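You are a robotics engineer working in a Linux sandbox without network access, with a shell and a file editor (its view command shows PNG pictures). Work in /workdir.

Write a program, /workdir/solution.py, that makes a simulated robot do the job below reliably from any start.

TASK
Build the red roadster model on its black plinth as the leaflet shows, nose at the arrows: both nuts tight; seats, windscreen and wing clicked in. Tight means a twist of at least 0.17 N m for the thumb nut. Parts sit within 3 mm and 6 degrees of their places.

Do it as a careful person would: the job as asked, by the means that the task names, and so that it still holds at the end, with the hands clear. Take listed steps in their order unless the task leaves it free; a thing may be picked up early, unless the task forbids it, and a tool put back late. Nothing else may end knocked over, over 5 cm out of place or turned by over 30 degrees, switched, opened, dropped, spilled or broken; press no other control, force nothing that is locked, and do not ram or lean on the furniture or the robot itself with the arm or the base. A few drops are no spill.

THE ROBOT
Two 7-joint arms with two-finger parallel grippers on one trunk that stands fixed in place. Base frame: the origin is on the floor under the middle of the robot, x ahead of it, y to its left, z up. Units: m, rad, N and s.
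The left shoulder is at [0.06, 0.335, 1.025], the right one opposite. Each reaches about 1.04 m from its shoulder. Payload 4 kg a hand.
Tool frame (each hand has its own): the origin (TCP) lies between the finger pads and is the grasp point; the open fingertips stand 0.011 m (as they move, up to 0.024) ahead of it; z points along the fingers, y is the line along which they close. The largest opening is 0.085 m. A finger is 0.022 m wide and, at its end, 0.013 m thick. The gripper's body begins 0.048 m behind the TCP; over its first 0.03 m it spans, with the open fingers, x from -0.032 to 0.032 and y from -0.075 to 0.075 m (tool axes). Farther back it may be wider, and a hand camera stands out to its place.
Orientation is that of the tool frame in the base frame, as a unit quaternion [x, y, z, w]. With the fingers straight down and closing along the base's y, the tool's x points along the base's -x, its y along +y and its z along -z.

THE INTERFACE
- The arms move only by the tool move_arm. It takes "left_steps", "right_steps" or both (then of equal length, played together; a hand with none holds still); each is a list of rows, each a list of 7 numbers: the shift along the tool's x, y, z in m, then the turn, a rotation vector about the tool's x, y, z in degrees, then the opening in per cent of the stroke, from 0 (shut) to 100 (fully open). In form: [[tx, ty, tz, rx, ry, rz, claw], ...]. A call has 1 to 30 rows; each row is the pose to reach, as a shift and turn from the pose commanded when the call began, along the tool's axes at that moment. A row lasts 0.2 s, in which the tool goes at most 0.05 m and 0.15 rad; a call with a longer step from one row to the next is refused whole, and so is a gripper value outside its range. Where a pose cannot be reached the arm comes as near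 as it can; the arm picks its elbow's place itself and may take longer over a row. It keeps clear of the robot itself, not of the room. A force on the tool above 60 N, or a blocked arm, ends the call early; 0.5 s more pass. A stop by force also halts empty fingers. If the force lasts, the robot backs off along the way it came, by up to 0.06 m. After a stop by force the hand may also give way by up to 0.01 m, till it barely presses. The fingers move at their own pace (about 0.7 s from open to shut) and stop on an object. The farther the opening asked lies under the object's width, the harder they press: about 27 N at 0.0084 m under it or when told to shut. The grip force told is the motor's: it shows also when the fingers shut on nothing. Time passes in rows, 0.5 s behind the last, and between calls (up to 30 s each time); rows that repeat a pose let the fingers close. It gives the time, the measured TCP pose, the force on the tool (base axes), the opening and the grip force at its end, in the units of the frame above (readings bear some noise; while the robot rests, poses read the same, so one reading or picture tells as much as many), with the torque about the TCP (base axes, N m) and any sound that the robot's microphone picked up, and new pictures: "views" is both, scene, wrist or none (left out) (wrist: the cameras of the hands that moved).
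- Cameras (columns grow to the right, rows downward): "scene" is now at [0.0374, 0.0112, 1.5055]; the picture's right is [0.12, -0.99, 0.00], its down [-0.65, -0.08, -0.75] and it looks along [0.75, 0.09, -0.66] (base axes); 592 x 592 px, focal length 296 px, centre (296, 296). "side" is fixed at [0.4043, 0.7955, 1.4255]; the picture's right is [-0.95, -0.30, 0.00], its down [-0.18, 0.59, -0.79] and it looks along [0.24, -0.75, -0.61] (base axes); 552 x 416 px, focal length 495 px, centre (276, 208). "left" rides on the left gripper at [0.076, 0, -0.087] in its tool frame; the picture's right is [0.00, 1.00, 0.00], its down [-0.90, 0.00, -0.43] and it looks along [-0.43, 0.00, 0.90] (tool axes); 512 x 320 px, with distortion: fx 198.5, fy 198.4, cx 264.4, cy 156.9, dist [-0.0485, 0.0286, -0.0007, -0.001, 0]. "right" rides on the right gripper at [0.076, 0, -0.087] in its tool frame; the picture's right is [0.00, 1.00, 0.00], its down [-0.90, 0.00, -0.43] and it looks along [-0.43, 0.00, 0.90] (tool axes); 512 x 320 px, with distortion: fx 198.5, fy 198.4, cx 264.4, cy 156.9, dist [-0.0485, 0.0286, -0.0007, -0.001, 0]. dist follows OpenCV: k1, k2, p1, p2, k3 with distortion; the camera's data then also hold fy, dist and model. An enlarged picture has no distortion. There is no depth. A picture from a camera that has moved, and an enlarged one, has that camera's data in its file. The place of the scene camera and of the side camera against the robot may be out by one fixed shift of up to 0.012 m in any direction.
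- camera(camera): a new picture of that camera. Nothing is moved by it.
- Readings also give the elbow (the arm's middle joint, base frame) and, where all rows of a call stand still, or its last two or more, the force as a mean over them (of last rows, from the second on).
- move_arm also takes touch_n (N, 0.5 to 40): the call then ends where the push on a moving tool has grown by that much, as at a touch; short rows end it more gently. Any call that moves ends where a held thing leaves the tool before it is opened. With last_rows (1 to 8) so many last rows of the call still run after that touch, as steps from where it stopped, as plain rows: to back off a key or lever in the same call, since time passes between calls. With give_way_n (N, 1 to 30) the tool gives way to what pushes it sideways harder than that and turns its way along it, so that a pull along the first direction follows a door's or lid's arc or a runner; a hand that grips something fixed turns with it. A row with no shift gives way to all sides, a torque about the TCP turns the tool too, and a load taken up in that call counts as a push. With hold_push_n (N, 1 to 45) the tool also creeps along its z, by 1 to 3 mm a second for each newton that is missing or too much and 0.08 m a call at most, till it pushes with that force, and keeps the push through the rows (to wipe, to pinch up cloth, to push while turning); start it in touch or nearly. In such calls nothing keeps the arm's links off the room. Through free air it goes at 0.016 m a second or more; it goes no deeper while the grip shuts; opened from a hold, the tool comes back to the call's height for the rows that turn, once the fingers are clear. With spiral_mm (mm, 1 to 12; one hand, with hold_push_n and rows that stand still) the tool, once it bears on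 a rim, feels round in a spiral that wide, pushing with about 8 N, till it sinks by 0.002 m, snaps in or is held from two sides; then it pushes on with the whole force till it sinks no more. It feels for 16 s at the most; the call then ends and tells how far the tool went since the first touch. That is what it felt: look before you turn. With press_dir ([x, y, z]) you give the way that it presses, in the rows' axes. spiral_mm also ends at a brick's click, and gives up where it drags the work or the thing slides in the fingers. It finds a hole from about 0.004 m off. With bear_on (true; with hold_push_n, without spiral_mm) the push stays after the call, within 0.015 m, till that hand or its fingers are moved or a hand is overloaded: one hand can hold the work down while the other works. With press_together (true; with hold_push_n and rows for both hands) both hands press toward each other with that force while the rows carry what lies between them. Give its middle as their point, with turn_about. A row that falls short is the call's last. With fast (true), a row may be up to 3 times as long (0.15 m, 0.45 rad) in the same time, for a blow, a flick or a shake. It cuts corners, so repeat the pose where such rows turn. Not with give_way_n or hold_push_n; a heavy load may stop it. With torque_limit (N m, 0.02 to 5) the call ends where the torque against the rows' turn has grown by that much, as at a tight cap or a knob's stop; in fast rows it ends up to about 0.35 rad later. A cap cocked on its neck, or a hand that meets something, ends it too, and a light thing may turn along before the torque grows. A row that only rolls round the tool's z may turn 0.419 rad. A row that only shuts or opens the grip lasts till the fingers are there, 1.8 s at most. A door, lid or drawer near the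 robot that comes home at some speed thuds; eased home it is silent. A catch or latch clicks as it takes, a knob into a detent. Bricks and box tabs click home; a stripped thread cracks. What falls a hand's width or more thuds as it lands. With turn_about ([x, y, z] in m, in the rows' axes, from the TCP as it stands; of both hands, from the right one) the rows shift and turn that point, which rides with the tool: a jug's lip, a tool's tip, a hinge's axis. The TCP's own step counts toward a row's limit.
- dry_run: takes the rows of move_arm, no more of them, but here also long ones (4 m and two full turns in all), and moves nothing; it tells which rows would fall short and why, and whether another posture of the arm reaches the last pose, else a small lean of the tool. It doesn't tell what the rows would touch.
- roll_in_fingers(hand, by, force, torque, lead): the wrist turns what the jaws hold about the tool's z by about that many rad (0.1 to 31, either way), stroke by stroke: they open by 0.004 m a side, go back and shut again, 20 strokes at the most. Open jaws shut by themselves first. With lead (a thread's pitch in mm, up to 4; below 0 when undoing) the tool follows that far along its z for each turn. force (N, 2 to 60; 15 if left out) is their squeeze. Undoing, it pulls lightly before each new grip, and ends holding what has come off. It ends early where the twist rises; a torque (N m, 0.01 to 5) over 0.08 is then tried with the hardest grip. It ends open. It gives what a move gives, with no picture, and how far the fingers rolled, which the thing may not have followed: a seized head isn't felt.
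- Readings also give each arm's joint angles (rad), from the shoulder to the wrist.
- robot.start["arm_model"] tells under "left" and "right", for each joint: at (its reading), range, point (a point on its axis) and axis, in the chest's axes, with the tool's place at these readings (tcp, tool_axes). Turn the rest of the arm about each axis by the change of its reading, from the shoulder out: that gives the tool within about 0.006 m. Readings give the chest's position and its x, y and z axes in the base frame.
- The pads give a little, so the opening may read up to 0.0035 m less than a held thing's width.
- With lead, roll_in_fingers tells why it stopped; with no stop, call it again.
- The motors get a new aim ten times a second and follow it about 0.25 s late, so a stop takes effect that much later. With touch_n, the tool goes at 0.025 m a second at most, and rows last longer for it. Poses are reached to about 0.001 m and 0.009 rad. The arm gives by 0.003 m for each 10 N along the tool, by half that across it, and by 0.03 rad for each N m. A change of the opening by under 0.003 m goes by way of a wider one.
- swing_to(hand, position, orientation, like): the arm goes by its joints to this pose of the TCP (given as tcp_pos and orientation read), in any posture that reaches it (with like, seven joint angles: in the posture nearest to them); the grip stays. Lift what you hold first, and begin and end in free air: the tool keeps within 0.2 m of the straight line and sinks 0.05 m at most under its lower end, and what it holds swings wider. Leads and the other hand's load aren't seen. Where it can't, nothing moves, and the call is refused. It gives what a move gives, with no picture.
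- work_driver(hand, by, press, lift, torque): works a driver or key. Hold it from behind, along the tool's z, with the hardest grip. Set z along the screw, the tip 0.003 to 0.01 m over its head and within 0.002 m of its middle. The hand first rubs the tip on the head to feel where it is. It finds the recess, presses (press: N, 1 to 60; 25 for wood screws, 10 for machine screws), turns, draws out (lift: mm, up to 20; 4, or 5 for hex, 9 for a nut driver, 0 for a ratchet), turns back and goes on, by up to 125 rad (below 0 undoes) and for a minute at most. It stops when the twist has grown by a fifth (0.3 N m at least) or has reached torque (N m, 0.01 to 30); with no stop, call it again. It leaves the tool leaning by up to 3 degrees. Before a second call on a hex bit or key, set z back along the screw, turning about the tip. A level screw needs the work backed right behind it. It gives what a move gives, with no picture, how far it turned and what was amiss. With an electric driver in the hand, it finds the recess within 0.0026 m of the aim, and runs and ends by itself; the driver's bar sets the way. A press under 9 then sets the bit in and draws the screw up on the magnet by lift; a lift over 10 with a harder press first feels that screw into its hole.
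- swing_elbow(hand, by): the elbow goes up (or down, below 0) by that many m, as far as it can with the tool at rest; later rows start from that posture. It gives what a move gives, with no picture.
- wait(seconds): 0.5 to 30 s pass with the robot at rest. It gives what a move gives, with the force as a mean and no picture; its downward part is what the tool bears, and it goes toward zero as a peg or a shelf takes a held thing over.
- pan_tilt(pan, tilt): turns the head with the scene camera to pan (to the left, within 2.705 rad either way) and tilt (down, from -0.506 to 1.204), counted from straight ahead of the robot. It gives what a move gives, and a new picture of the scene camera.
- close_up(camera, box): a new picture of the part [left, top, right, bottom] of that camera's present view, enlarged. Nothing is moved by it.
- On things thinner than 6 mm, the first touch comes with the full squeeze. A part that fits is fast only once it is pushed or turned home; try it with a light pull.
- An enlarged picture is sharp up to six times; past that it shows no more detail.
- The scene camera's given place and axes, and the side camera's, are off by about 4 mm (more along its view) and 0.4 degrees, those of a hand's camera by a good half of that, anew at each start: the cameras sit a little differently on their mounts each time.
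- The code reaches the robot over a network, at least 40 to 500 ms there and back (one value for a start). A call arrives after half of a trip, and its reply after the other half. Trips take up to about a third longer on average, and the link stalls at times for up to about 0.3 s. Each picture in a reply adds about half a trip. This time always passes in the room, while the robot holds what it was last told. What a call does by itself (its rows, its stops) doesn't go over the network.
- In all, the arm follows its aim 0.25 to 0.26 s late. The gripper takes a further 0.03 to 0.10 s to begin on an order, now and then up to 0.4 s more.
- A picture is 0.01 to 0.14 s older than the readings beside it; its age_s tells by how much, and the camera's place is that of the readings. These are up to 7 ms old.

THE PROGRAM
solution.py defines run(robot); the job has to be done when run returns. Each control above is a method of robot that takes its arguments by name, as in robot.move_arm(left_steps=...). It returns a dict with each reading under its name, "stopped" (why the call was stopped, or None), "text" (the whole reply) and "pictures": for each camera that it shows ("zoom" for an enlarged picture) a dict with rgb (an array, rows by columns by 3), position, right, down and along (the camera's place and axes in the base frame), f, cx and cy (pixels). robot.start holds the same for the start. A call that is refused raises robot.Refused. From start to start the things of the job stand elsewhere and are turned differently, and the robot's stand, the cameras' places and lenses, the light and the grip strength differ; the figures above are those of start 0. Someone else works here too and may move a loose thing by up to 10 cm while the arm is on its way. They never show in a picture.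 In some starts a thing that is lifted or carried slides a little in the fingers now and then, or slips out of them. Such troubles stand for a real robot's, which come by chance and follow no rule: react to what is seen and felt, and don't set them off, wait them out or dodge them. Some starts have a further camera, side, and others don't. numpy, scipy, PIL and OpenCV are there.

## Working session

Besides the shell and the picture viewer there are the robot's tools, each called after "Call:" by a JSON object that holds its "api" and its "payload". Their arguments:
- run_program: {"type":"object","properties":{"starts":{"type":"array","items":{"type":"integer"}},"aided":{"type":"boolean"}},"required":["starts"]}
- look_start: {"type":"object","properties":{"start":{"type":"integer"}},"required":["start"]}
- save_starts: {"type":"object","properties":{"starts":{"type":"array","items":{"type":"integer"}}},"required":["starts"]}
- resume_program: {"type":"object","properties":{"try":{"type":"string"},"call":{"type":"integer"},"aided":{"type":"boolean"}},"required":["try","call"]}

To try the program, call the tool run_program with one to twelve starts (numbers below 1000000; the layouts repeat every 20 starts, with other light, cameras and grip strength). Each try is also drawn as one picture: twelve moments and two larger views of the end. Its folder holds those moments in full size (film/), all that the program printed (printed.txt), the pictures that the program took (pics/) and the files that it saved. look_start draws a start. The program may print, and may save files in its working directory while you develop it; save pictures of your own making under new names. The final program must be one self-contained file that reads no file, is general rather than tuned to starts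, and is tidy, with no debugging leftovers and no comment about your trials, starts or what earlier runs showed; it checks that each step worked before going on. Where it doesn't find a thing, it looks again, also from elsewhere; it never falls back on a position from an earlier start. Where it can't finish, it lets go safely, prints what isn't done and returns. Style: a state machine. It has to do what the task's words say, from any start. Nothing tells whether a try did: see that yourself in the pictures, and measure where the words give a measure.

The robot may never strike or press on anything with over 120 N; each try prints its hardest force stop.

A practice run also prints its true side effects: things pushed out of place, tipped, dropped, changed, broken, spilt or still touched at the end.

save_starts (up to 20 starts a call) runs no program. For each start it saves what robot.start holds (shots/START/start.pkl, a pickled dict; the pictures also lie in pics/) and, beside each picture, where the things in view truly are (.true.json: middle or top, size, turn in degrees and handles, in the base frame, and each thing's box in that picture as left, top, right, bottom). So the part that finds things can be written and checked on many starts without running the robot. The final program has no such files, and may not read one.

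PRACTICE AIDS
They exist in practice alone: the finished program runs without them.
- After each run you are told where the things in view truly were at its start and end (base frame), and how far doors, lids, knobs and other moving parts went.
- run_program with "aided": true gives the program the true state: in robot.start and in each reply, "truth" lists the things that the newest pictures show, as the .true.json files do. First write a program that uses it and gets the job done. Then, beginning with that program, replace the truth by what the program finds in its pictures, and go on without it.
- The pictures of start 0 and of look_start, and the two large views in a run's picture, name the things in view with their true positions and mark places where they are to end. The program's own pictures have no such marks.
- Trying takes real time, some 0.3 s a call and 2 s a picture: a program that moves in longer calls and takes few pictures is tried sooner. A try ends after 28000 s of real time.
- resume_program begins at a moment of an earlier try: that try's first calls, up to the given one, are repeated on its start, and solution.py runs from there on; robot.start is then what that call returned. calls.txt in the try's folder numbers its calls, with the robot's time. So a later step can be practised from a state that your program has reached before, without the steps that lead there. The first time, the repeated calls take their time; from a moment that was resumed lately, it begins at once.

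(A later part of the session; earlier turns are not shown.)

View /workdir/runs/017_start111/film.png

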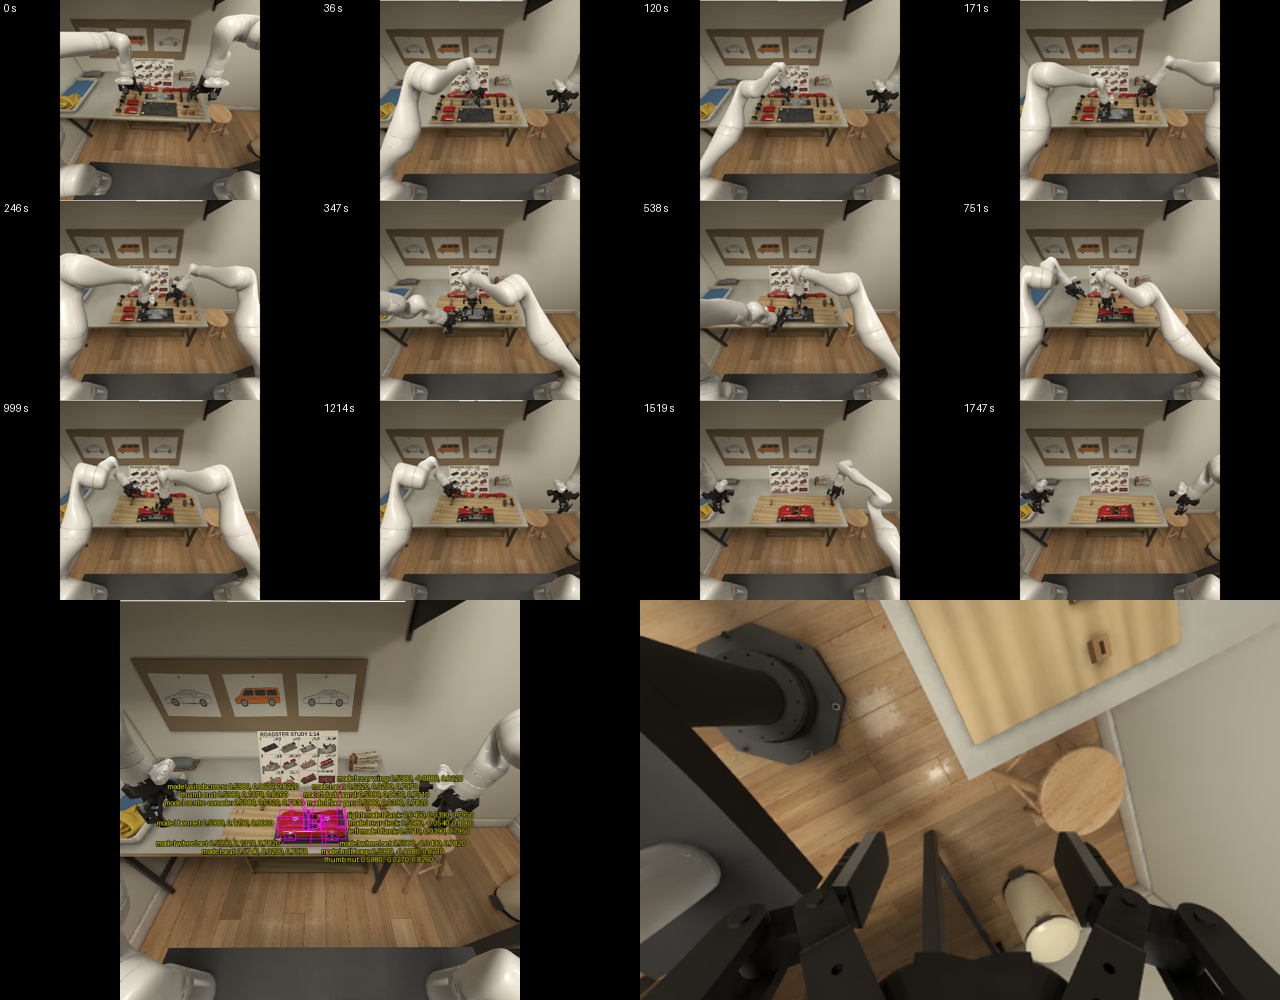

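```bash
cd /workdir; ls; wc -l src/*; cat dev/build.py; cat dev/log.py; cat dev/tail.py
```

```text
dev
pics
runs
shots
solution.py
src
start0
   290 src/a_geometry.py
   233 src/b_parts.tpl
   276 src/c_vision.py
   255 src/d_robot.py
   197 src/e_kit.py
   185 src/f_search.py
   253 src/g_work.py
   301 src/h_eyes.py
   334 src/i_job.py
  2324 total
"""python3 dev/build.py [tail files...]: concatenates src/* (and dev tails) into solution.py"""
import sys,glob,re
def source():
    s=''
    for f in sorted(glob.glob('/workdir/src/[a-z]_*')):
        t=open(f).read()
        if f.endswith('.tpl'): t=t.replace('$','')
        s+=t
    return s
if __name__=='__main__':
    s=source()
    for f in sys.argv[1:]: s+='\n\n'+open('/workdir/dev/'+f).read()
    compile(s,'solution.py','exec'); open('/workdir/solution.py','w').write(s); print(len(s.splitlines()),'lines')
# ---- development only: logging
import pickle, time, sys, os
np.set_printoptions(precision=2, suppress=True, linewidth=200)
DEV = dict(n=0, calls=0, tag='', t0=time.time())
def overlay(view, items, name):
    im = np.ascontiguousarray(np.clip(view.rgb, 0, 255).astype(np.uint8))
    for k, (shape, pose) in enumerate(items):
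        e = view.edges(shape, pose)
        if not len(e.index): continue
        for p, r in zip(view.project(carry(pose, e.points)), e.rim):
            cv2.circle(im, tuple(int(round(a * 16)) for a in p), 8, ((0, 255, 0) if r else (0, 200, 255)) if k == 0 else (255, 0, 255), -1, cv2.LINE_AA, 4)
    cv2.imwrite(name + '.jpg', im[..., ::-1])
def shape_name(s):
    for k, v in DEV.get('shapes', {}).items():
        if v is s: return k
    return 'palm' if s is palm_shape() else float(2 * np.abs(s.solids[0].points[:, 1]).min())
def dump_view(view, name, **extra):
    pickle.dump(dict(png=cv2.imencode('.png', np.clip(view.rgb, 0, 255).astype(np.uint8))[1], given=view.start, mount=step(view.joints[0][0].x),
                     f=view.f, centre=view.centre, screens=[(shape_name(s), p) for s, p in view.screens], **extra), open(name + '.pkl', 'wb'))
_call = Link.call
def _logged(self, control, **k):
    r = _call(self, control, **k); DEV['calls'] += 1; DEV['time'] = r.get('time_s', 0)
    if control not in ('close_up', 'camera', 'pan_tilt'):
        side = k.get('hand') or ('left' if 'left_steps' in k else 'right')
        odd = [l for l in r['text'].splitlines() if not l.startswith(('left_', 'right_', 'chest', 'head', 'time_s', 'left joints', 'right joints'))]
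        odd = [l.replace("the force on the tool changed by as much as was asked; the commanded pose now lies on the row's line, as far along as the tool got", 'TOUCH') for l in odd]
        opts = ' '.join('%s=%s' % (a, b) for a, b in k.items() if not a.endswith('_steps') and a not in ('hand', 'press_dir'))
        F = np.array(r[side + '_contact_force']); job = DEV.get('job'); h = ''
        if job and job.part.base in job.work.arms and abs(job.part.height) < 30 and job.part.off_seat(job.part.height) < 10: h = 'gap %s' % as_step(inverse(job.part.target) @ job.part.pose)
        loud = odd or opts or np.linalg.norm(F) > 2.5
        print('   %s#%d %s %s' % (' ' if loud else '.', DEV['calls'], side[0], opts), (1000 * np.array(r[side + '_tcp_pos'])).round(1), 'F', F, 'M', r[side + '_moment'], 'open %.1f' % (1000 * r[side + '_opening']), h, *odd)
    return r
Link.call = _logged
def note(views, body, prior, pivot, others=(), **extra):
    DEV['n'] += 1; name = 'f%03d_%s' % (DEV['n'], DEV['tag'].replace(' ', '_'))
    for k, v in enumerate(views):
        if v.rgb.shape[1] > 1300 and getattr(v, 'dumped', None): continue
        overlay(v, [(body.shape, body.pose), *others], name + '_%d' % k)
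        if not getattr(v, 'dumped', None): dump_view(v, name + '_%d' % k, pose=body.pose, prior=prior, pivot=pivot, shape=shape_name(body.shape), **extra); v.dumped = name
    print('  %s %s %.2f/%d moved' % (name, shape_name(body.shape), body.score, body.count), as_step(inverse(pivot) @ body.pose @ inverse(prior) @ pivot))
_around = fit_around
def fit_around(shape, views, pose, spread, pivot, leeway):
    f = _around(shape, views, pose, spread, pivot, leeway)
    if leeway[0] != 3 or leeway[2] or f.score < 0.65: note(views, f, pose, pivot, spread=spread, leeway=leeway)
    return f
_anyhow = find_anyhow
def find_anyhow(kind, views, low, high):
    f = _anyhow(kind, views, low, high); note(views, f, shift(), shift(), low=low, high=high, anyhow=True); return f
_car = Surveyor.measure_car
def _measure_car(self, part, views, body):
    before, prior = self.work.plinth.pose, body.pose; bodies = _car(self, part, views, body)
    note(views, body, prior, prior, [(b.shape, b.pose) for b in bodies.values()])
    print('    car moved', as_step(inverse(before) @ self.work.plinth.pose)[:3], 'vs target', as_step(inverse(part.target) @ body.pose), 'off %.1f' % part.off_seat(part.height if part.base else 0),
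          'mean %.2f' % mean_score(bodies.values()), 'low', ['%s %.2f/%d' % (p.name, b.score, b.count) for p, b in bodies.items() if b.count > 40 and b.score < 0.55])
    return bodies
Surveyor.measure_car = _measure_car
_stock = Surveyor.take_stock
def _take_stock(self):
    before = {p: p.pose for p in self.work.parts if p.known}; _stock(self)
    print('  stock: missing', [p.name for p in self.work.parts if not p.known], 'changed', [(p.name, p.centre.round().tolist(), round(heading(p.pose[:3, 0]))) for p in self.work.parts if p.known and before and not p.fitted and (p not in before or apart(before[p], p.pose)[0] > 3)])
Surveyor.take_stock = _take_stock
def _state(name):
    method = getattr(Job, name)
    def logged(self):
        DEV['job'] = self; w = self.work
        if 'shapes' not in DEV:
            DEV['shapes'] = {p.kind.name: p.shape for p in (w.plinth, *w.parts)}
            DEV['shapes'].update({p.kind.name + ' stand': p.kind.stand for p in w.parts if p.kind.stand})
        if name != 'choose': print(' >', name, '#%d' % DEV['calls'], '%.0fs' % DEV.get('time', 0), '%.0fs real' % (time.time() - DEV['t0']))
        DEV['tag'] = self.part.name + '_' + name
        try: nxt = method(self)
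        except Setback as e: DEV.setdefault('setbacks', []).append('%s/%s: %s' % (self.part.name, name, str(e)[:60])); raise
        if name == 'choose':
            print('==', self.part.name, '->', nxt.name, '%.0fs real' % (time.time() - DEV['t0']))
            if nxt is State.APPROACH:
                g = self.grasp; print('   grasp', g.arm.name, 'cost %.2f' % g.cost, g.grip.at, 'play', g.grip.play, 'cant', g.cant, 'lean', attitude(self.part.pose @ g.entry)[0].round(), attitude(self.part.target @ inverse(g.hold))[0].round())
        if name == 'survey': print('   plinth', as_step(w.plinth.pose), [a.camera.mount.x for a in w.arms])
        return nxt
    setattr(Job, name, logged)
for _s in State:
    if _s is not State.DONE: _state(_s.name.lower())
_fitcar = Surveyor.fit_car
def _fit_car(self, views, part=None, *fits):
    bodies = _fitcar(self, views, part, *fits)
    if part is None:
        b = list(bodies.values()); note(views, b[0], b[0].start, b[0].start, [(x.shape, x.pose) for x in b[1:]])
        print('    whole car', ['%s %.2f/%d' % (p.name, b.score, b.count) for p, b in bodies.items()])
    elif mean_score(bodies.values()) < 0.45: print('    LOW car mean %.2f' % mean_score(bodies.values()))
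    return bodies
Surveyor.fit_car = _fit_car
_best = Surveyor.take_best
def _take_best(self, arm, tools, gain):
    ok = _best(self, arm, tools, gain)
    if not ok: print('    NO VANTAGE for', arm.name)
    return ok
Surveyor.take_best = _take_best
_run = run
def run(robot):
    import contextlib, traceback
    with open('log.txt', 'w', buffering=1) as f, contextlib.redirect_stdout(f):
        try: _run(robot)
        except Exception: traceback.print_exc(file=f)
    print(''.join(open('log.txt').readlines()[-1:])[-200:], DEV.get('setbacks', [])[:6], '%.0fs real' % (time.time() - DEV['t0']))
```

```bash
cd /workdir; cat src/i_job.py
```

```text
# ---------------------------------------------------------------------------------------------
# The job
# ---------------------------------------------------------------------------------------------

NUT_TORQUE = 0.25
MOST_SETBACKS = 8
SEATED_WITHIN = 2.8

State = enum.Enum("State", "SURVEY CHOOSE SEARCH APPROACH PICK BRING PASS_ON INSERT CLICK RELEASE "
                           "CHECK SCREW REFASTEN INSPECT RECOVER GIVE_UP DONE")


class Job:
    """The state machine. Each state is a method that checks its step and names the next state."""

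    def __init__(self, robot):
        self.work = Workplace(robot)
        self.plan, self.eyes = Planner(self.work), Surveyor(self.work)
        self.part, self.grasp, self.setbacks = self.work.plinth, None, collections.Counter()
        self.doubts = []

    def run(self):
        state = State.SURVEY
        while state is not State.DONE:
            try:
                state = getattr(self, state.name.lower())()
            except Setback as setback:
                print(f"{self.part.name}: {setback}")
                self.setbacks[self.part] += 1
                if self.setbacks[self.part] > MOST_SETBACKS + 3:
                    break
                tired = self.setbacks[self.part] > MOST_SETBACKS
                state = State.GIVE_UP if tired else State.RECOVER
        undone = [part.name for part in self.work.parts if not part.fitted] + self.doubts
        print("Not done: " + ", ".join(undone) if undone else "The roadster is built.")

    def survey(self):
        """Finds the plinth, sets the cameras by it, and finds the parts."""
        for arm in self.work.arms:
            self.work.park(arm)
        self.eyes.find_plinth()
        self.eyes.calibrate_hands()
        for arm in self.work.arms:
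            self.work.park(arm)
        self.eyes.calibrate_head()
        self.eyes.take_stock()
        return State.CHOOSE

    def choose(self):
        """Takes the next part of the leaflet, and plans how to get it to its seat."""
        undone = [part for part in self.work.parts if not part.fitted]
        if self.work.link.catches < len(self.fastened()):
            return State.REFASTEN
        if not undone:
            return State.INSPECT
        part = self.part = undone[0]
        if not part.known:
            return State.SEARCH
        if self.at_home():
            part.put(part.pose, part.host)
            return State.CHOOSE
        if part.on_stud:
            return State.SCREW
        self.grasp = self.plan.best_grasp(part)
        if self.grasp is None:
            part.forget()
            raise Setback("there is no room for the fingers")
        return State.APPROACH

    def search(self):
        if any(self.eyes.look_for(self.part, place) for place in self.eyes.likely_places(self.part)):
            return State.CHOOSE
        raise Setback("it is nowhere to be seen")

    def approach(self):
        """Brings the open hand near the part, and measures it from there."""
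        work, part, grasp, arm = self.work, self.part, self.grasp, self.grasp.arm
        work.park(work.other(arm))
        stand_off, before, views = work.stand_off(arm, part.pose @ grasp.entry), part.pose, []
        eye = (stand_off @ arm.camera.eye)[:3, 3]
        if part.kind.stand and self.eyes.witness(arm, part, part.pose, eye, overhead_vantages):
            views.append(self.eyes.look(arm.camera, part, 25))
        work.travel(arm, stand_off)
        self.eyes.locate(part, views + [self.eyes.look(arm.camera, part, 25)])
        if apart(before, part.pose)[1] > 30 or not self.plan.can_pick(part, grasp, 0.9):
            raise Setback("it lies otherwise than planned")
        return State.PICK

    def pick(self):
        """Closes the fingers on the part, and lifts it or takes it from the other hand."""
        work, part, grasp, arm = self.work, self.part, self.grasp, self.grasp.arm
        giver, goal, width = part.base, part.pose @ grasp.entry, grasp.grip.width
        arm.aim = grasp.opening
        arm.move(goal @ shift(z=(inverse(goal) @ arm.order)[2, 3]), rest=4)
        if not arm.move(goal, pace=5, touch_n=6) and apart(arm.pose, goal)[0] > 1.5:
            arm.move(goal, rest=2, touch_n=6)
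        if apart(arm.pose, goal)[0] > 3:
            raise Setback("the fingers don't get to it")
        if grasp.shallow:
            arm.move(shift(z=-4) @ arm.order, pace=0.5, touch_n=3)
        arm.set_fingers(0)
        if not max(width - 3, width / 2) < arm.opening < width + 4:
            raise Setback("the fingers don't hold it")
        arm.load = width
        part.put(arm.pose @ grasp.hold, arm)
        if giver:
            work.let_go(giver)
        else:
            self.lift()
        return State.BRING

    def bring(self):
        """Carries the part over its seat, and measures it against the car with both cameras."""
        work, part, arm = self.work, self.part, self.part.base
        if not self.can_seat():
            return State.PASS_ON
        work.park(work.other(arm))
        heights = np.arange(part.depth + 12, 120, 3)
        height = next((height for height in heights if all(
            clearance(part.shape, part.target @ shift(*part.berth, height), *thing) >= 10
            for thing in work.things(part))), heights[-1])
        work.travel(arm, self.over_seat(*part.berth, height + 4))
        self.eyes.witness(work.other(arm), part, part.pose, arm.camera.pose[:3, 3], side_vantages)
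        self.measure_in_hand()
        return State.INSERT if self.can_seat() else State.PASS_ON

    def pass_on(self):
        """Holds the part out to the other hand, which can grip it as its seat needs."""
        work, part, giver = self.work, self.part, self.part.base
        taker = work.other(giver)
        work.park(taker)
        relay = self.plan.relay(part, [self.held()])
        if relay is None:
            work.put_down(part)
            raise Setback("the other hand can't take it over")
        _, grasp, meeting = relay
        work.travel(giver, meeting @ inverse(part.offset))
        self.eyes.witness(taker, part, part.pose, giver.camera.pose[:3, 3], side_vantages)
        views = [self.eyes.look(arm.camera, part, 25) for arm in work.arms]
        work.park(taker)
        work.travel(taker, part.pose @ grasp.entry @ shift(z=-130))
        taker.move(work.stand_off(taker, part.pose @ grasp.entry), rest=2)
        views.append(self.eyes.look(taker.camera, part, 25))
        part.put(self.eyes.measure_held(part, views).pose, giver)
        if not self.plan.can_meet(part, self.held(), grasp, 0.3):
            raise Setback("it is held otherwise than planned")
        self.grasp = grasp
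        return State.PICK

    def insert(self):
        """Lowers the part into its seat by touch, and feels round if it lands on a rim."""
        part, arm = self.part, self.part.base
        arm.move(self.over_seat(*part.berth, part.height))
        arm.move(self.over_seat(*part.berth, part.depth + 3),
                 self.over_seat(*part.bias, part.depth + 2.5), pace=4, touch_n=5)
        if not self.sink():
            arm.press(-UP, 12, rows=2, spiral_mm=3)
            self.sink()
        return State.CLICK if part.clicks else State.RELEASE

    def click(self):
        """Presses harder until the catch is heard to take, or holds against a light pull."""
        arm = self.part.base
        for force in (13, 18):
            if not self.clicked():
                arm.press(-UP, force)
        if not self.clicked():
            if self.part.height > 1.5 or not arm.move(shift(z=3) @ arm.pose, pace=0.5, touch_n=2.5):
                raise Setback("it doesn't click in")
            self.work.link.catches = len(self.fastened()) + 1
        return State.RELEASE

    def release(self):
        """Makes sure that the part is in its seat, and lets go of it."""
        part, arm = self.part, self.part.base
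        if not part.clicks:
            self.measure_in_hand()
            if part.off_seat(part.thread) > SEATED_WITHIN:
                raise Setback("it hasn't gone into its seat")
        part.put(part.pose)
        self.work.let_go(arm)
        return State.CHECK

    def check(self):
        """Looks whether the part has stayed in its seat."""
        part = self.part
        views = [self.eyes.look(arm.camera, part, 20) for arm in self.work.arms]
        fit = self.eyes.measure_seated(part, views, part.pose)
        if fit.worth < LOOKS_RIGHT - 0.05:
            part.forget()
            raise Setback("it isn't seen in its seat")
        self.eyes.measure_car(part, views, fit)
        if part.on_stud and not part.tight:
            return State.SCREW
        if not self.at_home():
            part.tight = False
            raise Setback("it isn't in its seat")
        return State.CHOOSE

    def screw(self):
        """Runs a nut down its stud until the wrist feels the torque."""
        work, part, arm = self.work, self.part, self.grasp.arm
        grip, rolled = part.kind.grips[0], 0.0
        goal = part.target @ shift(z=part.height) @ grip.tool(0, 0, -1.0)
        goal = tool_pose(goal[:3, 3], attitude(goal)[0], attitude(arm.order)[1])
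        arm.aim = grip.width + grip.play
        work.travel(arm, goal @ shift(z=-30))
        if arm.move(goal, pace=5, touch_n=6):
            raise Setback("the fingers don't get round it")
        while not part.tight and rolled < 2 * np.pi * (part.thread + 2.5):
            reply = work.link.call("roll_in_fingers", hand=arm.name, by=25, force=15,
                                   torque=NUT_TORQUE, lead=1.0)
            arm.recount()
            rolled += max(reply["fingers rolled"], 3)
            part.tight = "rose to the torque" in reply["text"]
        part.put(part.target @ shift(z=max(part.height + arm.pose[2, 3] - goal[2, 3], 0)))
        work.let_go(arm)
        if not part.tight:
            raise Setback("it doesn't get tight")
        return State.CHECK

    def refasten(self):
        """Presses with the fingertips on each part that has a catch, until the loose one clicks."""
        work, fastened = self.work, self.fastened()
        for part in reversed(fastened):
            if work.link.catches < len(fastened):
                grasp = cheapest(self.plan.fitting_grasps(part))[0]
                arm, goal = grasp.arm, part.pose @ grasp.entry
                work.park(work.other(arm))
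                arm.aim = 0.0
                work.travel(arm, goal @ shift(z=-42))
                arm.move(goal, pace=2, touch_n=7)
                work.let_go(arm)
        if work.link.catches < len(fastened):
            work.link.catches = len(fastened)
            self.doubts.append("a catch that was heard to come loose")
        return State.CHOOSE

    def inspect(self):
        """Looks whether all is still on the car, and takes the hands away."""
        for part in self.eyes.look_round_car():
            self.part = part
            part.forget()
            raise Setback("it is no longer on the car")
        for arm in self.work.arms:
            self.work.park(arm)
        return State.DONE

    def recover(self):
        """Gets the hands clear, and goes on from what is still held or known."""
        work, part = self.work, self.part
        if part is work.plinth:
            return State.SURVEY
        for arm in work.arms:
            if arm.aim < FULLY_OPEN and not (part.base is arm and arm.holding):
                if part.base in (arm, None):
                    part.forget()
                work.let_go(arm)
        if part.base in work.arms and part.clicks and self.clicked():
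            return State.RELEASE
        if part.base in work.arms:
            self.lift()
            if self.setbacks[part] % 4:
                return State.BRING
            work.put_down(part)
        return State.CHOOSE

    def give_up(self):
        if self.part.base in self.work.arms and self.part.base.holding:
            self.lift()
            self.work.put_down(self.part)
        for arm in self.work.arms:
            if arm.aim < FULLY_OPEN:
                self.work.let_go(arm)
            self.work.park(arm)
        return State.DONE

    def held(self):
        """The grasp as it is now."""
        arm = self.part.base
        return Grasp(arm, replace(self.grasp.grip, width=arm.opening), self.part.offset)

    def can_seat(self):
        return self.plan.can_seat(self.part, self.held(), margin=-1.5)

    def over_seat(self, x, y, z):
        """The tool's pose that takes the held part to some place over its seat."""
        return self.part.target @ shift(x, y, z) @ inverse(self.part.offset)

    def measure_in_hand(self):
        part = self.part
        views = [self.eyes.look(arm.camera, part, 20, part.target) for arm in self.work.arms]
        self.eyes.measure_car(part, views, self.eyes.measure_held(part, views))

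    def lift(self):
        """Draws the held part gently off whatever it rests on."""
        part, arm = self.part, self.part.base
        way = part.pose[:3, 2] if part.pose[2, 2] > 0.98 else UP
        seated = np.linalg.norm((part.pose - part.target)[:2, 3]) < 8
        rise = max(25, seated * (part.depth + 5 - part.height))
        if arm.move(shift(*rise * way) @ arm.order, pace=4, touch_n=20):
            raise Setback("it is caught on something")

    def sink(self):
        """Lowers the held part as long as it gives way, and tells whether it has got home."""
        part, arm, before = self.part, self.part.base, np.inf
        while part.thread + 0.7 < part.height < before - 0.5:
            before = part.height
            arm.move(self.over_seat(*part.bias, -2.5), pace=1 if part.depth < 20 else 1.5, touch_n=5)
        if part.height > part.depth + 2:
            raise Setback("it lands on something above its seat")
        if not part.thread and not self.clicked():
            arm.press(-UP, 8)
        return part.height < part.thread + 1.5

    def fastened(self):
        return [part for part in self.work.parts if part.clicks and part.fitted]

    def clicked(self):
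        """Whether one more catch holds than those of the parts already fitted."""
        return self.work.link.catches > len(self.fastened())

    def at_home(self):
        """Whether the part in hand or in mind is in its seat, and fast there if it should be."""
        part = self.part
        if part.clicks:
            return self.clicked() and part.off_seat() < 2 * SEATED_WITHIN
        return part.off_seat() < SEATED_WITHIN and (part.tight or not part.thread)


def run(robot):
    Job(robot).run()
```

```bash
cd /workdir; cat src/d_robot.py; cat src/e_kit.py
```

```text
# ---------------------------------------------------------------------------------------------
# The robot
# ---------------------------------------------------------------------------------------------

FULLY_OPEN = 85.0
WRIST_TO_TCP, UPPER_ARM, FOREARM = 309.5, 421.0, 314.0
LONGEST_REACH, WIDEST_TWIST, SHARPEST_BEND = 727.0, 140.0, 108.0
HANGING = turn(x=180)


class Setback(Exception):
    """A step has not worked out."""


class Link:
    """The robot's controls and latest readings, and how many catches hold by what was heard."""

    def __init__(self, robot):
        self.robot, self.readings, self.catches = robot, dict(robot.start), 0

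    def call(self, control, **arguments):
        try:
            reply = getattr(self.robot, control)(**arguments)
        except self.robot.Refused as refusal:
            raise Setback(f"{control} was refused: {refusal}") from refusal
        self.readings.update(reply)
        heard = reply.get("heard") or ""
        self.catches += heard.count("snap") + heard.count("click") - heard.count("pop")
        return reply


class Camera:
    """A camera that rides on something; `mount` is how far its given pose is off."""

    def __init__(self, link, name, carrier, doubt):
        picture = link.readings["pictures"][name]
        self.link, self.name, self.carrier = link, name, carrier
        self.eye, self.mount = inverse(carrier.pose) @ camera_pose(picture), Slack(*np.repeat(doubt, 3))
        self.f, self.centre = picture["f"], np.array([picture["cx"], picture["cy"]])
        self.bulge = picture.get("dist", (0, 0))[:2]
        self.size = np.array(picture["rgb"].shape[1::-1])

    @property
    def pose(self):
        return self.carrier.pose @ self.eye @ step(self.mount.x)

    def look(self, points, detail):
        """A view of some points with at least `detail` pixels to the mm, if the lens allows."""
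        local = carry(inverse(self.pose), points)
        depth = np.maximum(local[:, 2:], 30.0)
        rays = local[:, :2] / depth
        off = np.minimum((rays ** 2).sum(1, keepdims=True), 2.0)
        uv = rays * (1 + self.bulge[0] * off + self.bulge[1] * off ** 2) * self.f + self.centre
        low, high = uv.min(0).clip(0, self.size - 20), uv.max(0).clip(20, self.size)
        extent = np.maximum(high - low, 1) / self.size
        counts = np.ceil(extent * np.clip(detail * np.median(depth) / self.f, 1, 5.5) - 0.02)
        counts = np.maximum(counts, 1).astype(int)
        span = self.size * np.clip(np.max(extent / (0.94 * counts + 0.06)), 1 / 6, 1)
        tiles = []
        for place in itertools.product(*map(range, counts)):
            middle = (low + high) / 2 + 0.94 * span * (place - (counts - 1) / 2)
            corner = (middle - span / 2).clip(0, self.size - span)
            window = [int(round(edge)) for edge in (*corner, *(corner + span))]
            reply = self.link.call("close_up", camera=self.name, box=window)
            tiles.append(reply["pictures"]["zoom"])
        return View(stitch(tiles), self.mount)


class Head:
    """The head with the scene camera."""

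    def __init__(self, link):
        self.link, self.pose = link, camera_pose(link.readings["pictures"]["scene"])
        self.camera = Camera(link, "scene", self, (6.0, 0.4))

    def turn_to(self, pan, tilt):
        """Turns the head, and gives its whole view."""
        reply = self.link.call("pan_tilt", pan=float(np.radians(pan)), tilt=float(np.radians(tilt)))
        self.pose = camera_pose(reply["pictures"]["scene"])
        return View(reply["pictures"]["scene"], self.camera.mount)


def bend(a, b):
    """The shortest turn from one direction to another, as a rotation vector."""
    axis = np.cross(a, b)
    return unit(axis) * np.degrees(np.arctan2(np.linalg.norm(axis), np.dot(a, b)))


def attitude(pose):
    """A tool's lean from hanging straight down, as a rotation vector, and the heading of its x."""
    lean = bend(-UP, pose[:3, 2])
    return lean, heading(turn(*-lean)[:3, :3] @ pose[:3, 0])


def tool_pose(position, lean, yaw):
    return shift(*position) @ turn(*lean) @ turn(z=yaw) @ HANGING


def wrapped(angle):
    return (angle + 180) % 360 - 180


class Arm:
    """An arm with its gripper and camera.

    Rows count from the pose last commanded, which the tool meets only to within the steps of
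    its motors. So that pose is kept in `order`, and drawn towards the readings as they come.
    `aim` is the opening asked of the fingers, and `load` the width of what they should hold.
    """

    def __init__(self, link, name):
        self.link, self.name, self.side = link, name, 1 if name == "left" else -1
        model, chest = link.readings["arm_model"][name], link.readings["chest position"]
        self.shoulder = 1000 * (np.array(chest) + model["point"][1])
        self.wrist_way = -np.sign(np.dot(model["axis"][6], model["tool_axes"][2]))
        self.camera = Camera(link, name, self, (2.5, 0.3))
        self.order, self.trust, self.aim, self.load = self.pose, 1.0, FULLY_OPEN, 0.0

    def reading(self, what):
        return self.link.readings[f"{self.name}_{what}"]

    @property
    def pose(self):
        return frame(Rotation.from_quat(self.reading("orientation")).as_matrix(),
                     1000 * np.array(self.reading("tcp_pos")))

    @property
    def opening(self):
        return 1000 * self.reading("opening")

    @property
    def force(self):
        return np.array(self.reading("contact_force"))

    @property
    def holding(self):
        return self.opening > 0.45 * self.load > 0

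    def hand(self):
        """The hand as it stands now, as shapes with their poses."""
        return [(fingers_shape(round(self.opening)), self.pose), (palm_shape(), self.pose)]

    def span(self, pose):
        """The line from the shoulder to the wrist."""
        return carry(pose, (0, 0, -WRIST_TO_TCP)) - self.shoulder

    def twist(self, pose):
        """How far the wrist is turned from having its camera face away from the shoulder."""
        return wrapped(attitude(pose)[1] - heading(self.span(pose)))

    def reaches(self, pose):
        span = self.span(pose)
        length = np.linalg.norm(span)
        if not 300 < length < LONGEST_REACH or abs(self.twist(pose)) > WIDEST_TWIST:
            return False
        along = (length ** 2 + FOREARM ** 2 - UPPER_ARM ** 2) / (2 * length)
        upward = unit(UP - span * span[2] / length ** 2)
        forearm = unit(span / length * along - upward * np.sqrt(FOREARM ** 2 - along ** 2))
        return forearm @ pose[:3, 2] > np.cos(np.radians(SHARPEST_BEND))

    def strain(self, pose):
        """How awkward a pose is for the arm; about 1 near each of its limits."""
        return (self.twist(pose) / WIDEST_TWIST) ** 4 + np.exp(
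            (np.linalg.norm(self.span(pose)) - LONGEST_REACH) / 20)

    def within_reach(self, pose):
        """The pose itself, or one drawn level towards the shoulder if it lies too far."""
        span = self.span(pose)
        excess = np.linalg.norm(span[:2]) - np.sqrt((LONGEST_REACH + 1) ** 2 - span[2] ** 2)
        return shift(*(-max(excess, 0) * unit(span[:2]))) @ pose

    def vantage(self, point, bearing, tilt, distance, yaw, aside=0.0):
        """The pose in which the camera sees a point from some bearing and tilt off the vertical.

        `aside` sets the point off the middle of the picture, so that the hand need lean less.
        """
        sight = -(turn(z=bearing) @ turn(y=tilt))[:3, 2]
        hanging = turn(z=yaw) @ HANGING
        lean = bend(hanging[:3, :3] @ (-0.25, aside, 1), sight)
        return tool_pose(point - distance * sight, lean, yaw) @ shift(*-self.camera.eye[:3, 3])

    def path(self, goals, pace):
        """Poses a row apart through some goals, never turning the wrist past its stop."""
        here, poses = self.order, []
        joint = self.wrist_way * np.degrees(self.reading("joint angles")[6])
        twist = joint + wrapped(self.twist(here) - joint)
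        for goal in goals:
            (lean, yaw), (to_lean, to_yaw) = attitude(here), attitude(goal)
            swing = wrapped(to_yaw - yaw)
            sweep = wrapped(heading(self.span(goal)) - heading(self.span(here)))
            if abs(swing) > 30:
                unwound = self.twist(goal) - twist + sweep
                swing = unwound + wrapped(swing - unwound)
            way = goal[:3, 3] - here[:3, 3]
            angle = np.linalg.norm(to_lean - lean) + abs(swing)
            rows = max(np.linalg.norm(way) / pace, angle / min(pace, 8))
            paces = np.ones(int(np.ceil(rows)) + 1 if rows > 1 else 1)
            paces[[0, -1]] = 0.5
            poses += [tool_pose(here[:3, 3] + share * way, lean + share * (to_lean - lean),
                                yaw + share * swing) for share in np.cumsum(paces) / paces.sum()]
            here, twist = goal, twist + swing - sweep
        return [self.within_reach(pose) for pose in poses]

    def play(self, poses, **options):
        """Runs through poses, one to a row, and tells whether a touch ended that early."""
        for first in range(0, len(poses), 30):
            chunk, start = poses[first:first + 30], self.order
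            steps = [as_step(inverse(start) @ pose) for pose in chunk]
            rows = [[*map(float, six[:3] / 1000), *map(float, six[3:]), 100 * self.aim / FULLY_OPEN]
                    for six in steps]
            reply = self.link.call("move_arm", **{f"{self.name}_steps": rows}, **options)
            self.order, stopped = chunk[-1], reply["stopped"]
            if stopped or "hold_push_n" in options:
                self.recount()
            if self.load and not self.holding:
                raise Setback("it has left the fingers")
            if stopped and not options:
                raise Setback(stopped)
            if stopped or "hold_push_n" in options:
                return True
        self.follow(sum(apart(start, self.order)))
        return False

    def follow(self, moved):
        """Draws the order towards the reading, the more so the less it can be trusted."""
        miss = as_step(inverse(self.order) @ self.pose)
        if np.linalg.norm(self.force) > 2.5:
            return
        if np.linalg.norm(miss) > 3:
            self.recount()
        elif moved > 2:
            self.trust = 1 + 1 / (1 / self.trust + (moved / 300) ** 2 + 0.02)
            self.order = self.order @ step(miss / self.trust)

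    def recount(self):
        """Takes the order anew from the readings, where the robot has changed it by itself."""
        force, along = self.force, self.pose[:3, 2]
        given = 0.15 * (force + (force @ along) * along) * (np.linalg.norm(force) > 2)
        self.order, self.trust = shift(*-given) @ self.pose, 1.0

    def move(self, *goals, pace=40.0, rest=1, **options):
        poses = self.path(goals, pace)
        return self.play(poses + poses[-1:] * rest, **options)

    def set_fingers(self, opening):
        self.aim = float(np.clip(opening, 0, FULLY_OPEN))
        self.play([self.order])

    def press(self, way, force, rows=8, **options):
        """Pushes along a direction of the base frame with some force, and eases off."""
        way = [float(share) for share in way @ self.order[:3, :3]]
        self.play([self.order] * rows, hold_push_n=force, press_dir=way, **options)
        self.move(self.pose)


# ---------------------------------------------------------------------------------------------
# The parts, how they are held and where they belong
# ---------------------------------------------------------------------------------------------

X, Y, Z = (1, 0, 0), (0, 1, 0), (0, 0, 1)


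@dataclass
class Grip:
    """A place for the fingers' ends on a part: the way they close, and its width there.

    The fingers come open by `play`. They may come at a cant, which the part then follows.
    """
    at: tuple
    closing: tuple
    width: float
    cants: tuple = (0,)
    play: float = 10.0

    def tool(self, roll, flip, deeper=0.0):
        """The tool's pose on the part; it comes from above, or rolled about the closing line."""
        approach = unit(np.cross(self.closing, np.cross(self.closing, X if self.closing == Z else Z)))
        square = frame(np.c_[np.cross(self.closing, approach), self.closing, approach], self.at)
        return square @ turn(y=roll) @ turn(z=flip) @ shift(z=deeper - fingertip(self.width))


@dataclass(eq=False)
class Kind:
    """A sort of part.

    grips serve to fit it; spares serve only to pick it up when it has fallen over. rest is its
    pose over the spot where it is laid out, and so many turns about its z look alike.
    """
    name: str
    shape: Shape
    grips: list = field(default_factory=list)
    spares: list = field(default_factory=list)
    rest: np.ndarray = field(default_factory=shift)
    turns: int = 1
    rolls: bool = False
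    stand: Shape = None

    @property
    def likenesses(self):
        return [turn(z=360 * k / self.turns) for k in range(self.turns)]

    def laid_out(self):
        """The shape that stands on the spot where it is laid out."""
        solids = [Solid(carry(self.rest, each.points), each.colour, each.radius) for each in self.shape.solids]
        marks = [Mark(carry(self.rest, each.points), each.normal) for each in self.shape.marks]
        return Shape(solids + (self.stand.solids if self.stand else []), marks)

    def righted(self, pose):
        """Of the poses that look alike when a thing can roll, the most upright one."""
        return pose @ turn(y=self.rolls * heading(pose[2, [2, 0]]))


@dataclass(eq=False)
class Part:
    """A part with its seat on its host, into which it sinks by `depth`.

    It comes down over its berth, which lies beside the seat where it would rub on its way, and
    goes in with its bias. It rides with its base, which is the arm that holds it, or its host
    once it is fitted. `seen` are the points of it that showed when it was last measured.
    """
    name: str
    kind: Kind
    host: "Part" = None
    seat: np.ndarray = None
    depth: float = 0.0
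    clicks: bool = False
    thread: float = 0.0
    berth: tuple = (0, 0)
    bias: tuple = (0, 0)
    base: object = None
    offset: np.ndarray = None
    seen: np.ndarray = None
    last_seen: np.ndarray = None
    tight: bool = False

    @property
    def shape(self):
        return self.kind.shape

    @property
    def known(self):
        return self.offset is not None

    @property
    def pose(self):
        return self.offset if self.base is None else self.base.pose @ self.offset

    @property
    def centre(self):
        return carry(self.pose, self.shape.centre)

    @property
    def fitted(self):
        return self.host is None or self.base is self.host

    @property
    def target(self):
        return self.host.pose @ self.seat

    @property
    def height(self):
        """How far it is above its seat."""
        return (inverse(self.target) @ self.pose)[2, 3]

    @property
    def on_stud(self):
        return self.thread and self.height < self.thread + 1.5 and self.off_seat(self.height) < 2.5

    def off_seat(self, height=0.0):
        """How far what is seen of it is from where it would be at some height over the seat."""
        pose, goal = self.pose, self.target @ shift(z=height)
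        points = self.shape.hull if self.seen is None or not len(self.seen) else self.seen
        points = [(0, 0, 0), (0, 0, 15)] if self.thread else points
        points = points * np.array(Y) if self.kind.rolls else points
        return np.linalg.norm(carry(pose, points) - carry(goal, points), axis=1).max()

    def put(self, pose, base=None):
        self.base, self.offset = base, pose if base is None else inverse(base.pose) @ pose

    def forget(self):
        if self.known:
            self.last_seen, self.base, self.offset = self.centre, None, None


def flank_kind(name, side):
    cants = (0, 4, 7, 9, 11, 13, 15, 18)
    closing = tuple(unit((0, 1, side * 0.065)))
    return Kind(name, flank_shape(side),
                [Grip((x, side * 51.5, 17), closing, 12.3, cants) for x in (-4, 0, -8)],
                [Grip((x, side * 47, top / 2), Z, top) for x, top in ((48, 44), (-52, 46), (25, 42))]
                + [Grip((x, side * 43.5, 22), Y, 32) for x in (48, -52)])


def roadster():
    """The plinth, and the parts in the order of the leaflet."""
    plinth = Part("plinth", Kind("plinth", plinth_shape(), rest=shift(z=11.6)))
    pan = Kind("floor pan", pan_shape(), [Grip((x, 0, 7), Y, 44) for x in (49, -55)],
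               [Grip((x, 0, 8), Y, 55.5) for x in (128, -120)])
    wheels = Kind("wheel set", wheels_shape(), [Grip((0, 54.4, 5), Y, 15)],
                  [Grip((0, y, 0), X, width) for y, width in ((0, 12), (54.4, 44))],
                  shift(z=21.9), turns=2, rolls=True)
    dashboard = Kind("dashboard", dashboard_shape(), [Grip((0, y, 28), X, 14) for y in (-3, -25)],
                     [Grip((0, y, 21.4), Z, 43) for y in (0, -30, 30)] + [Grip((0, -20, 12), X, 14)])
    console = Kind("centre console", console_shape(), [Grip((x, 0, 8), Y, 12) for x in (-3, -14, 12)],
                   [Grip((x, 0, top / 2), Z, top) for x, top in ((20, 20.7), (-16, 17))]
                   + [Grip((0, 0, 7), X, 49.7), Grip((16, 0, 8), Y, 12)])
    seat = Kind("seat", seat_shape(), [Grip((-10, 0, z), Y, 28.8) for z in (25, 31)],
                [Grip((9, 0, 5.3), Z, 10.6), Grip((1.2, 0, 5), X, 35), Grip((6, 0, 5), Y, 28.8),
                 Grip((-11.7, 0, 26), X, 11)])
    bonnet = Kind("bonnet", bonnet_shape(), [Grip((x, 0, 4), Y, 56) for x in (-10, -35, 15)]
                  + [Grip((-26, 0, 25.5), way, 25.8) for way in (Y, X)],
                  [Grip((x, 0, top / 2), Z, top) for x, top in ((3, 24), (-50, 22))])
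    deck = Kind("rear deck", deck_shape(), [Grip((x, 0, 5), Y, 56) for x in (8, 32, -20)],
                [Grip((x, 0, top / 2), Z, top) for x, top in ((-2, 28), (-25, 27))])
    nut = Kind("thumb nut", nut_shape(), [Grip((0, 0, 2), Y, 24.5)], [Grip((8, 0, 5.2), Z, 10.3)], turns=12)
    windscreen = Kind("windscreen", windscreen_shape(),
                      [Grip((2.5 - 0.75 * z, y, z), (0.8, 0, 0.6), 2, (0, 4, 7, 10), 5.5)
                       for y, z in ((0, 13), (0, 17), (8, 15), (-8, 15))],
                      [Grip((-7.5, y, 13.2), (-0.6, 0, 0.8), 34.5) for y in (32, -32)]
                      + [Grip((-7.3, y, 13), (0.8, 0, 0.6), 2) for y in (32, -32)],
                      shift(z=10.4) @ turn(y=-5.2), stand=windscreen_stand_shape())
    wing = Kind("wing", wing_shape(), [Grip((0, 0, z), X, 21.7) for z in (-11, -8)],
                [Grip((0, 34, -2), X, 21.7), Grip((0, 32, -2), Z, 4), Grip((0, 0, -20), Y, 5)],
                shift(z=29.9), turns=2, stand=wing_stand_shape())
    hoop = Kind("roll hoop", hoop_shape(), [Grip((0, y, z), X, 4.8) for y, z in ((23.5, -14), (17, -5.5))],
                [Grip((0, 20, -24), Y, 4.8), Grip((0, 0, -22), Y, 44.8)],
                shift(z=36.4), turns=2, stand=hoop_stand_shape())
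    pan = Part("floor pan", pan, plinth, shift(0.35, 0, 6.1), 65)
    dashboard = Part("dashboard", dashboard, pan, shift(26.6, 0, 4), 8.4, berth=(-1.5, 0))
    deck = Part("rear deck", deck, pan, shift(-94, 0, 24.95), 40.2)
    return plinth, [
        pan,
        Part("front wheel set", wheels, pan, shift(91.4, 0, 15.95), 12),
        Part("rear wheel set", wheels, pan, shift(-88.1, 0, 15.95), 12),
        dashboard,
        Part("centre console", console, pan, shift(-7.65, 0, 4), 7),
        Part("left seat", seat, pan, shift(-20, 24, 4), 6, clicks=True),
        Part("right seat", seat, pan, shift(-20, -24, 4), 6, clicks=True),
        Part("bonnet", bonnet, pan, shift(92.5, 0, 24.95), 40.2, berth=(0.8, 0), bias=(0.8, 0)),
        deck,
        Part("front nut", nut, plinth, shift(66.9, 0, 60.8), 10.4, thread=6.4),
        Part("rear nut", nut, plinth, shift(-66.9, 0, 60.8), 10.4, thread=6.4),
        *(Part(name, flank_kind(name, side), pan, shift(0.85, side * 1.0, 4), 9.3,
               berth=(1.6, side * 2.5), bias=(0.3, side * 0.5))
          for name, side in (("left flank", 1), ("right flank", -1))),
        Part("windscreen", windscreen, dashboard, shift(0, 0, 43.3), 10, clicks=True),
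        Part("wing", wing, deck, shift(-33.3, 0, 43.15), 12, clicks=True),
        Part("roll hoop", hoop, deck, shift(46.5, 0, 46.55), 12),
    ]
```

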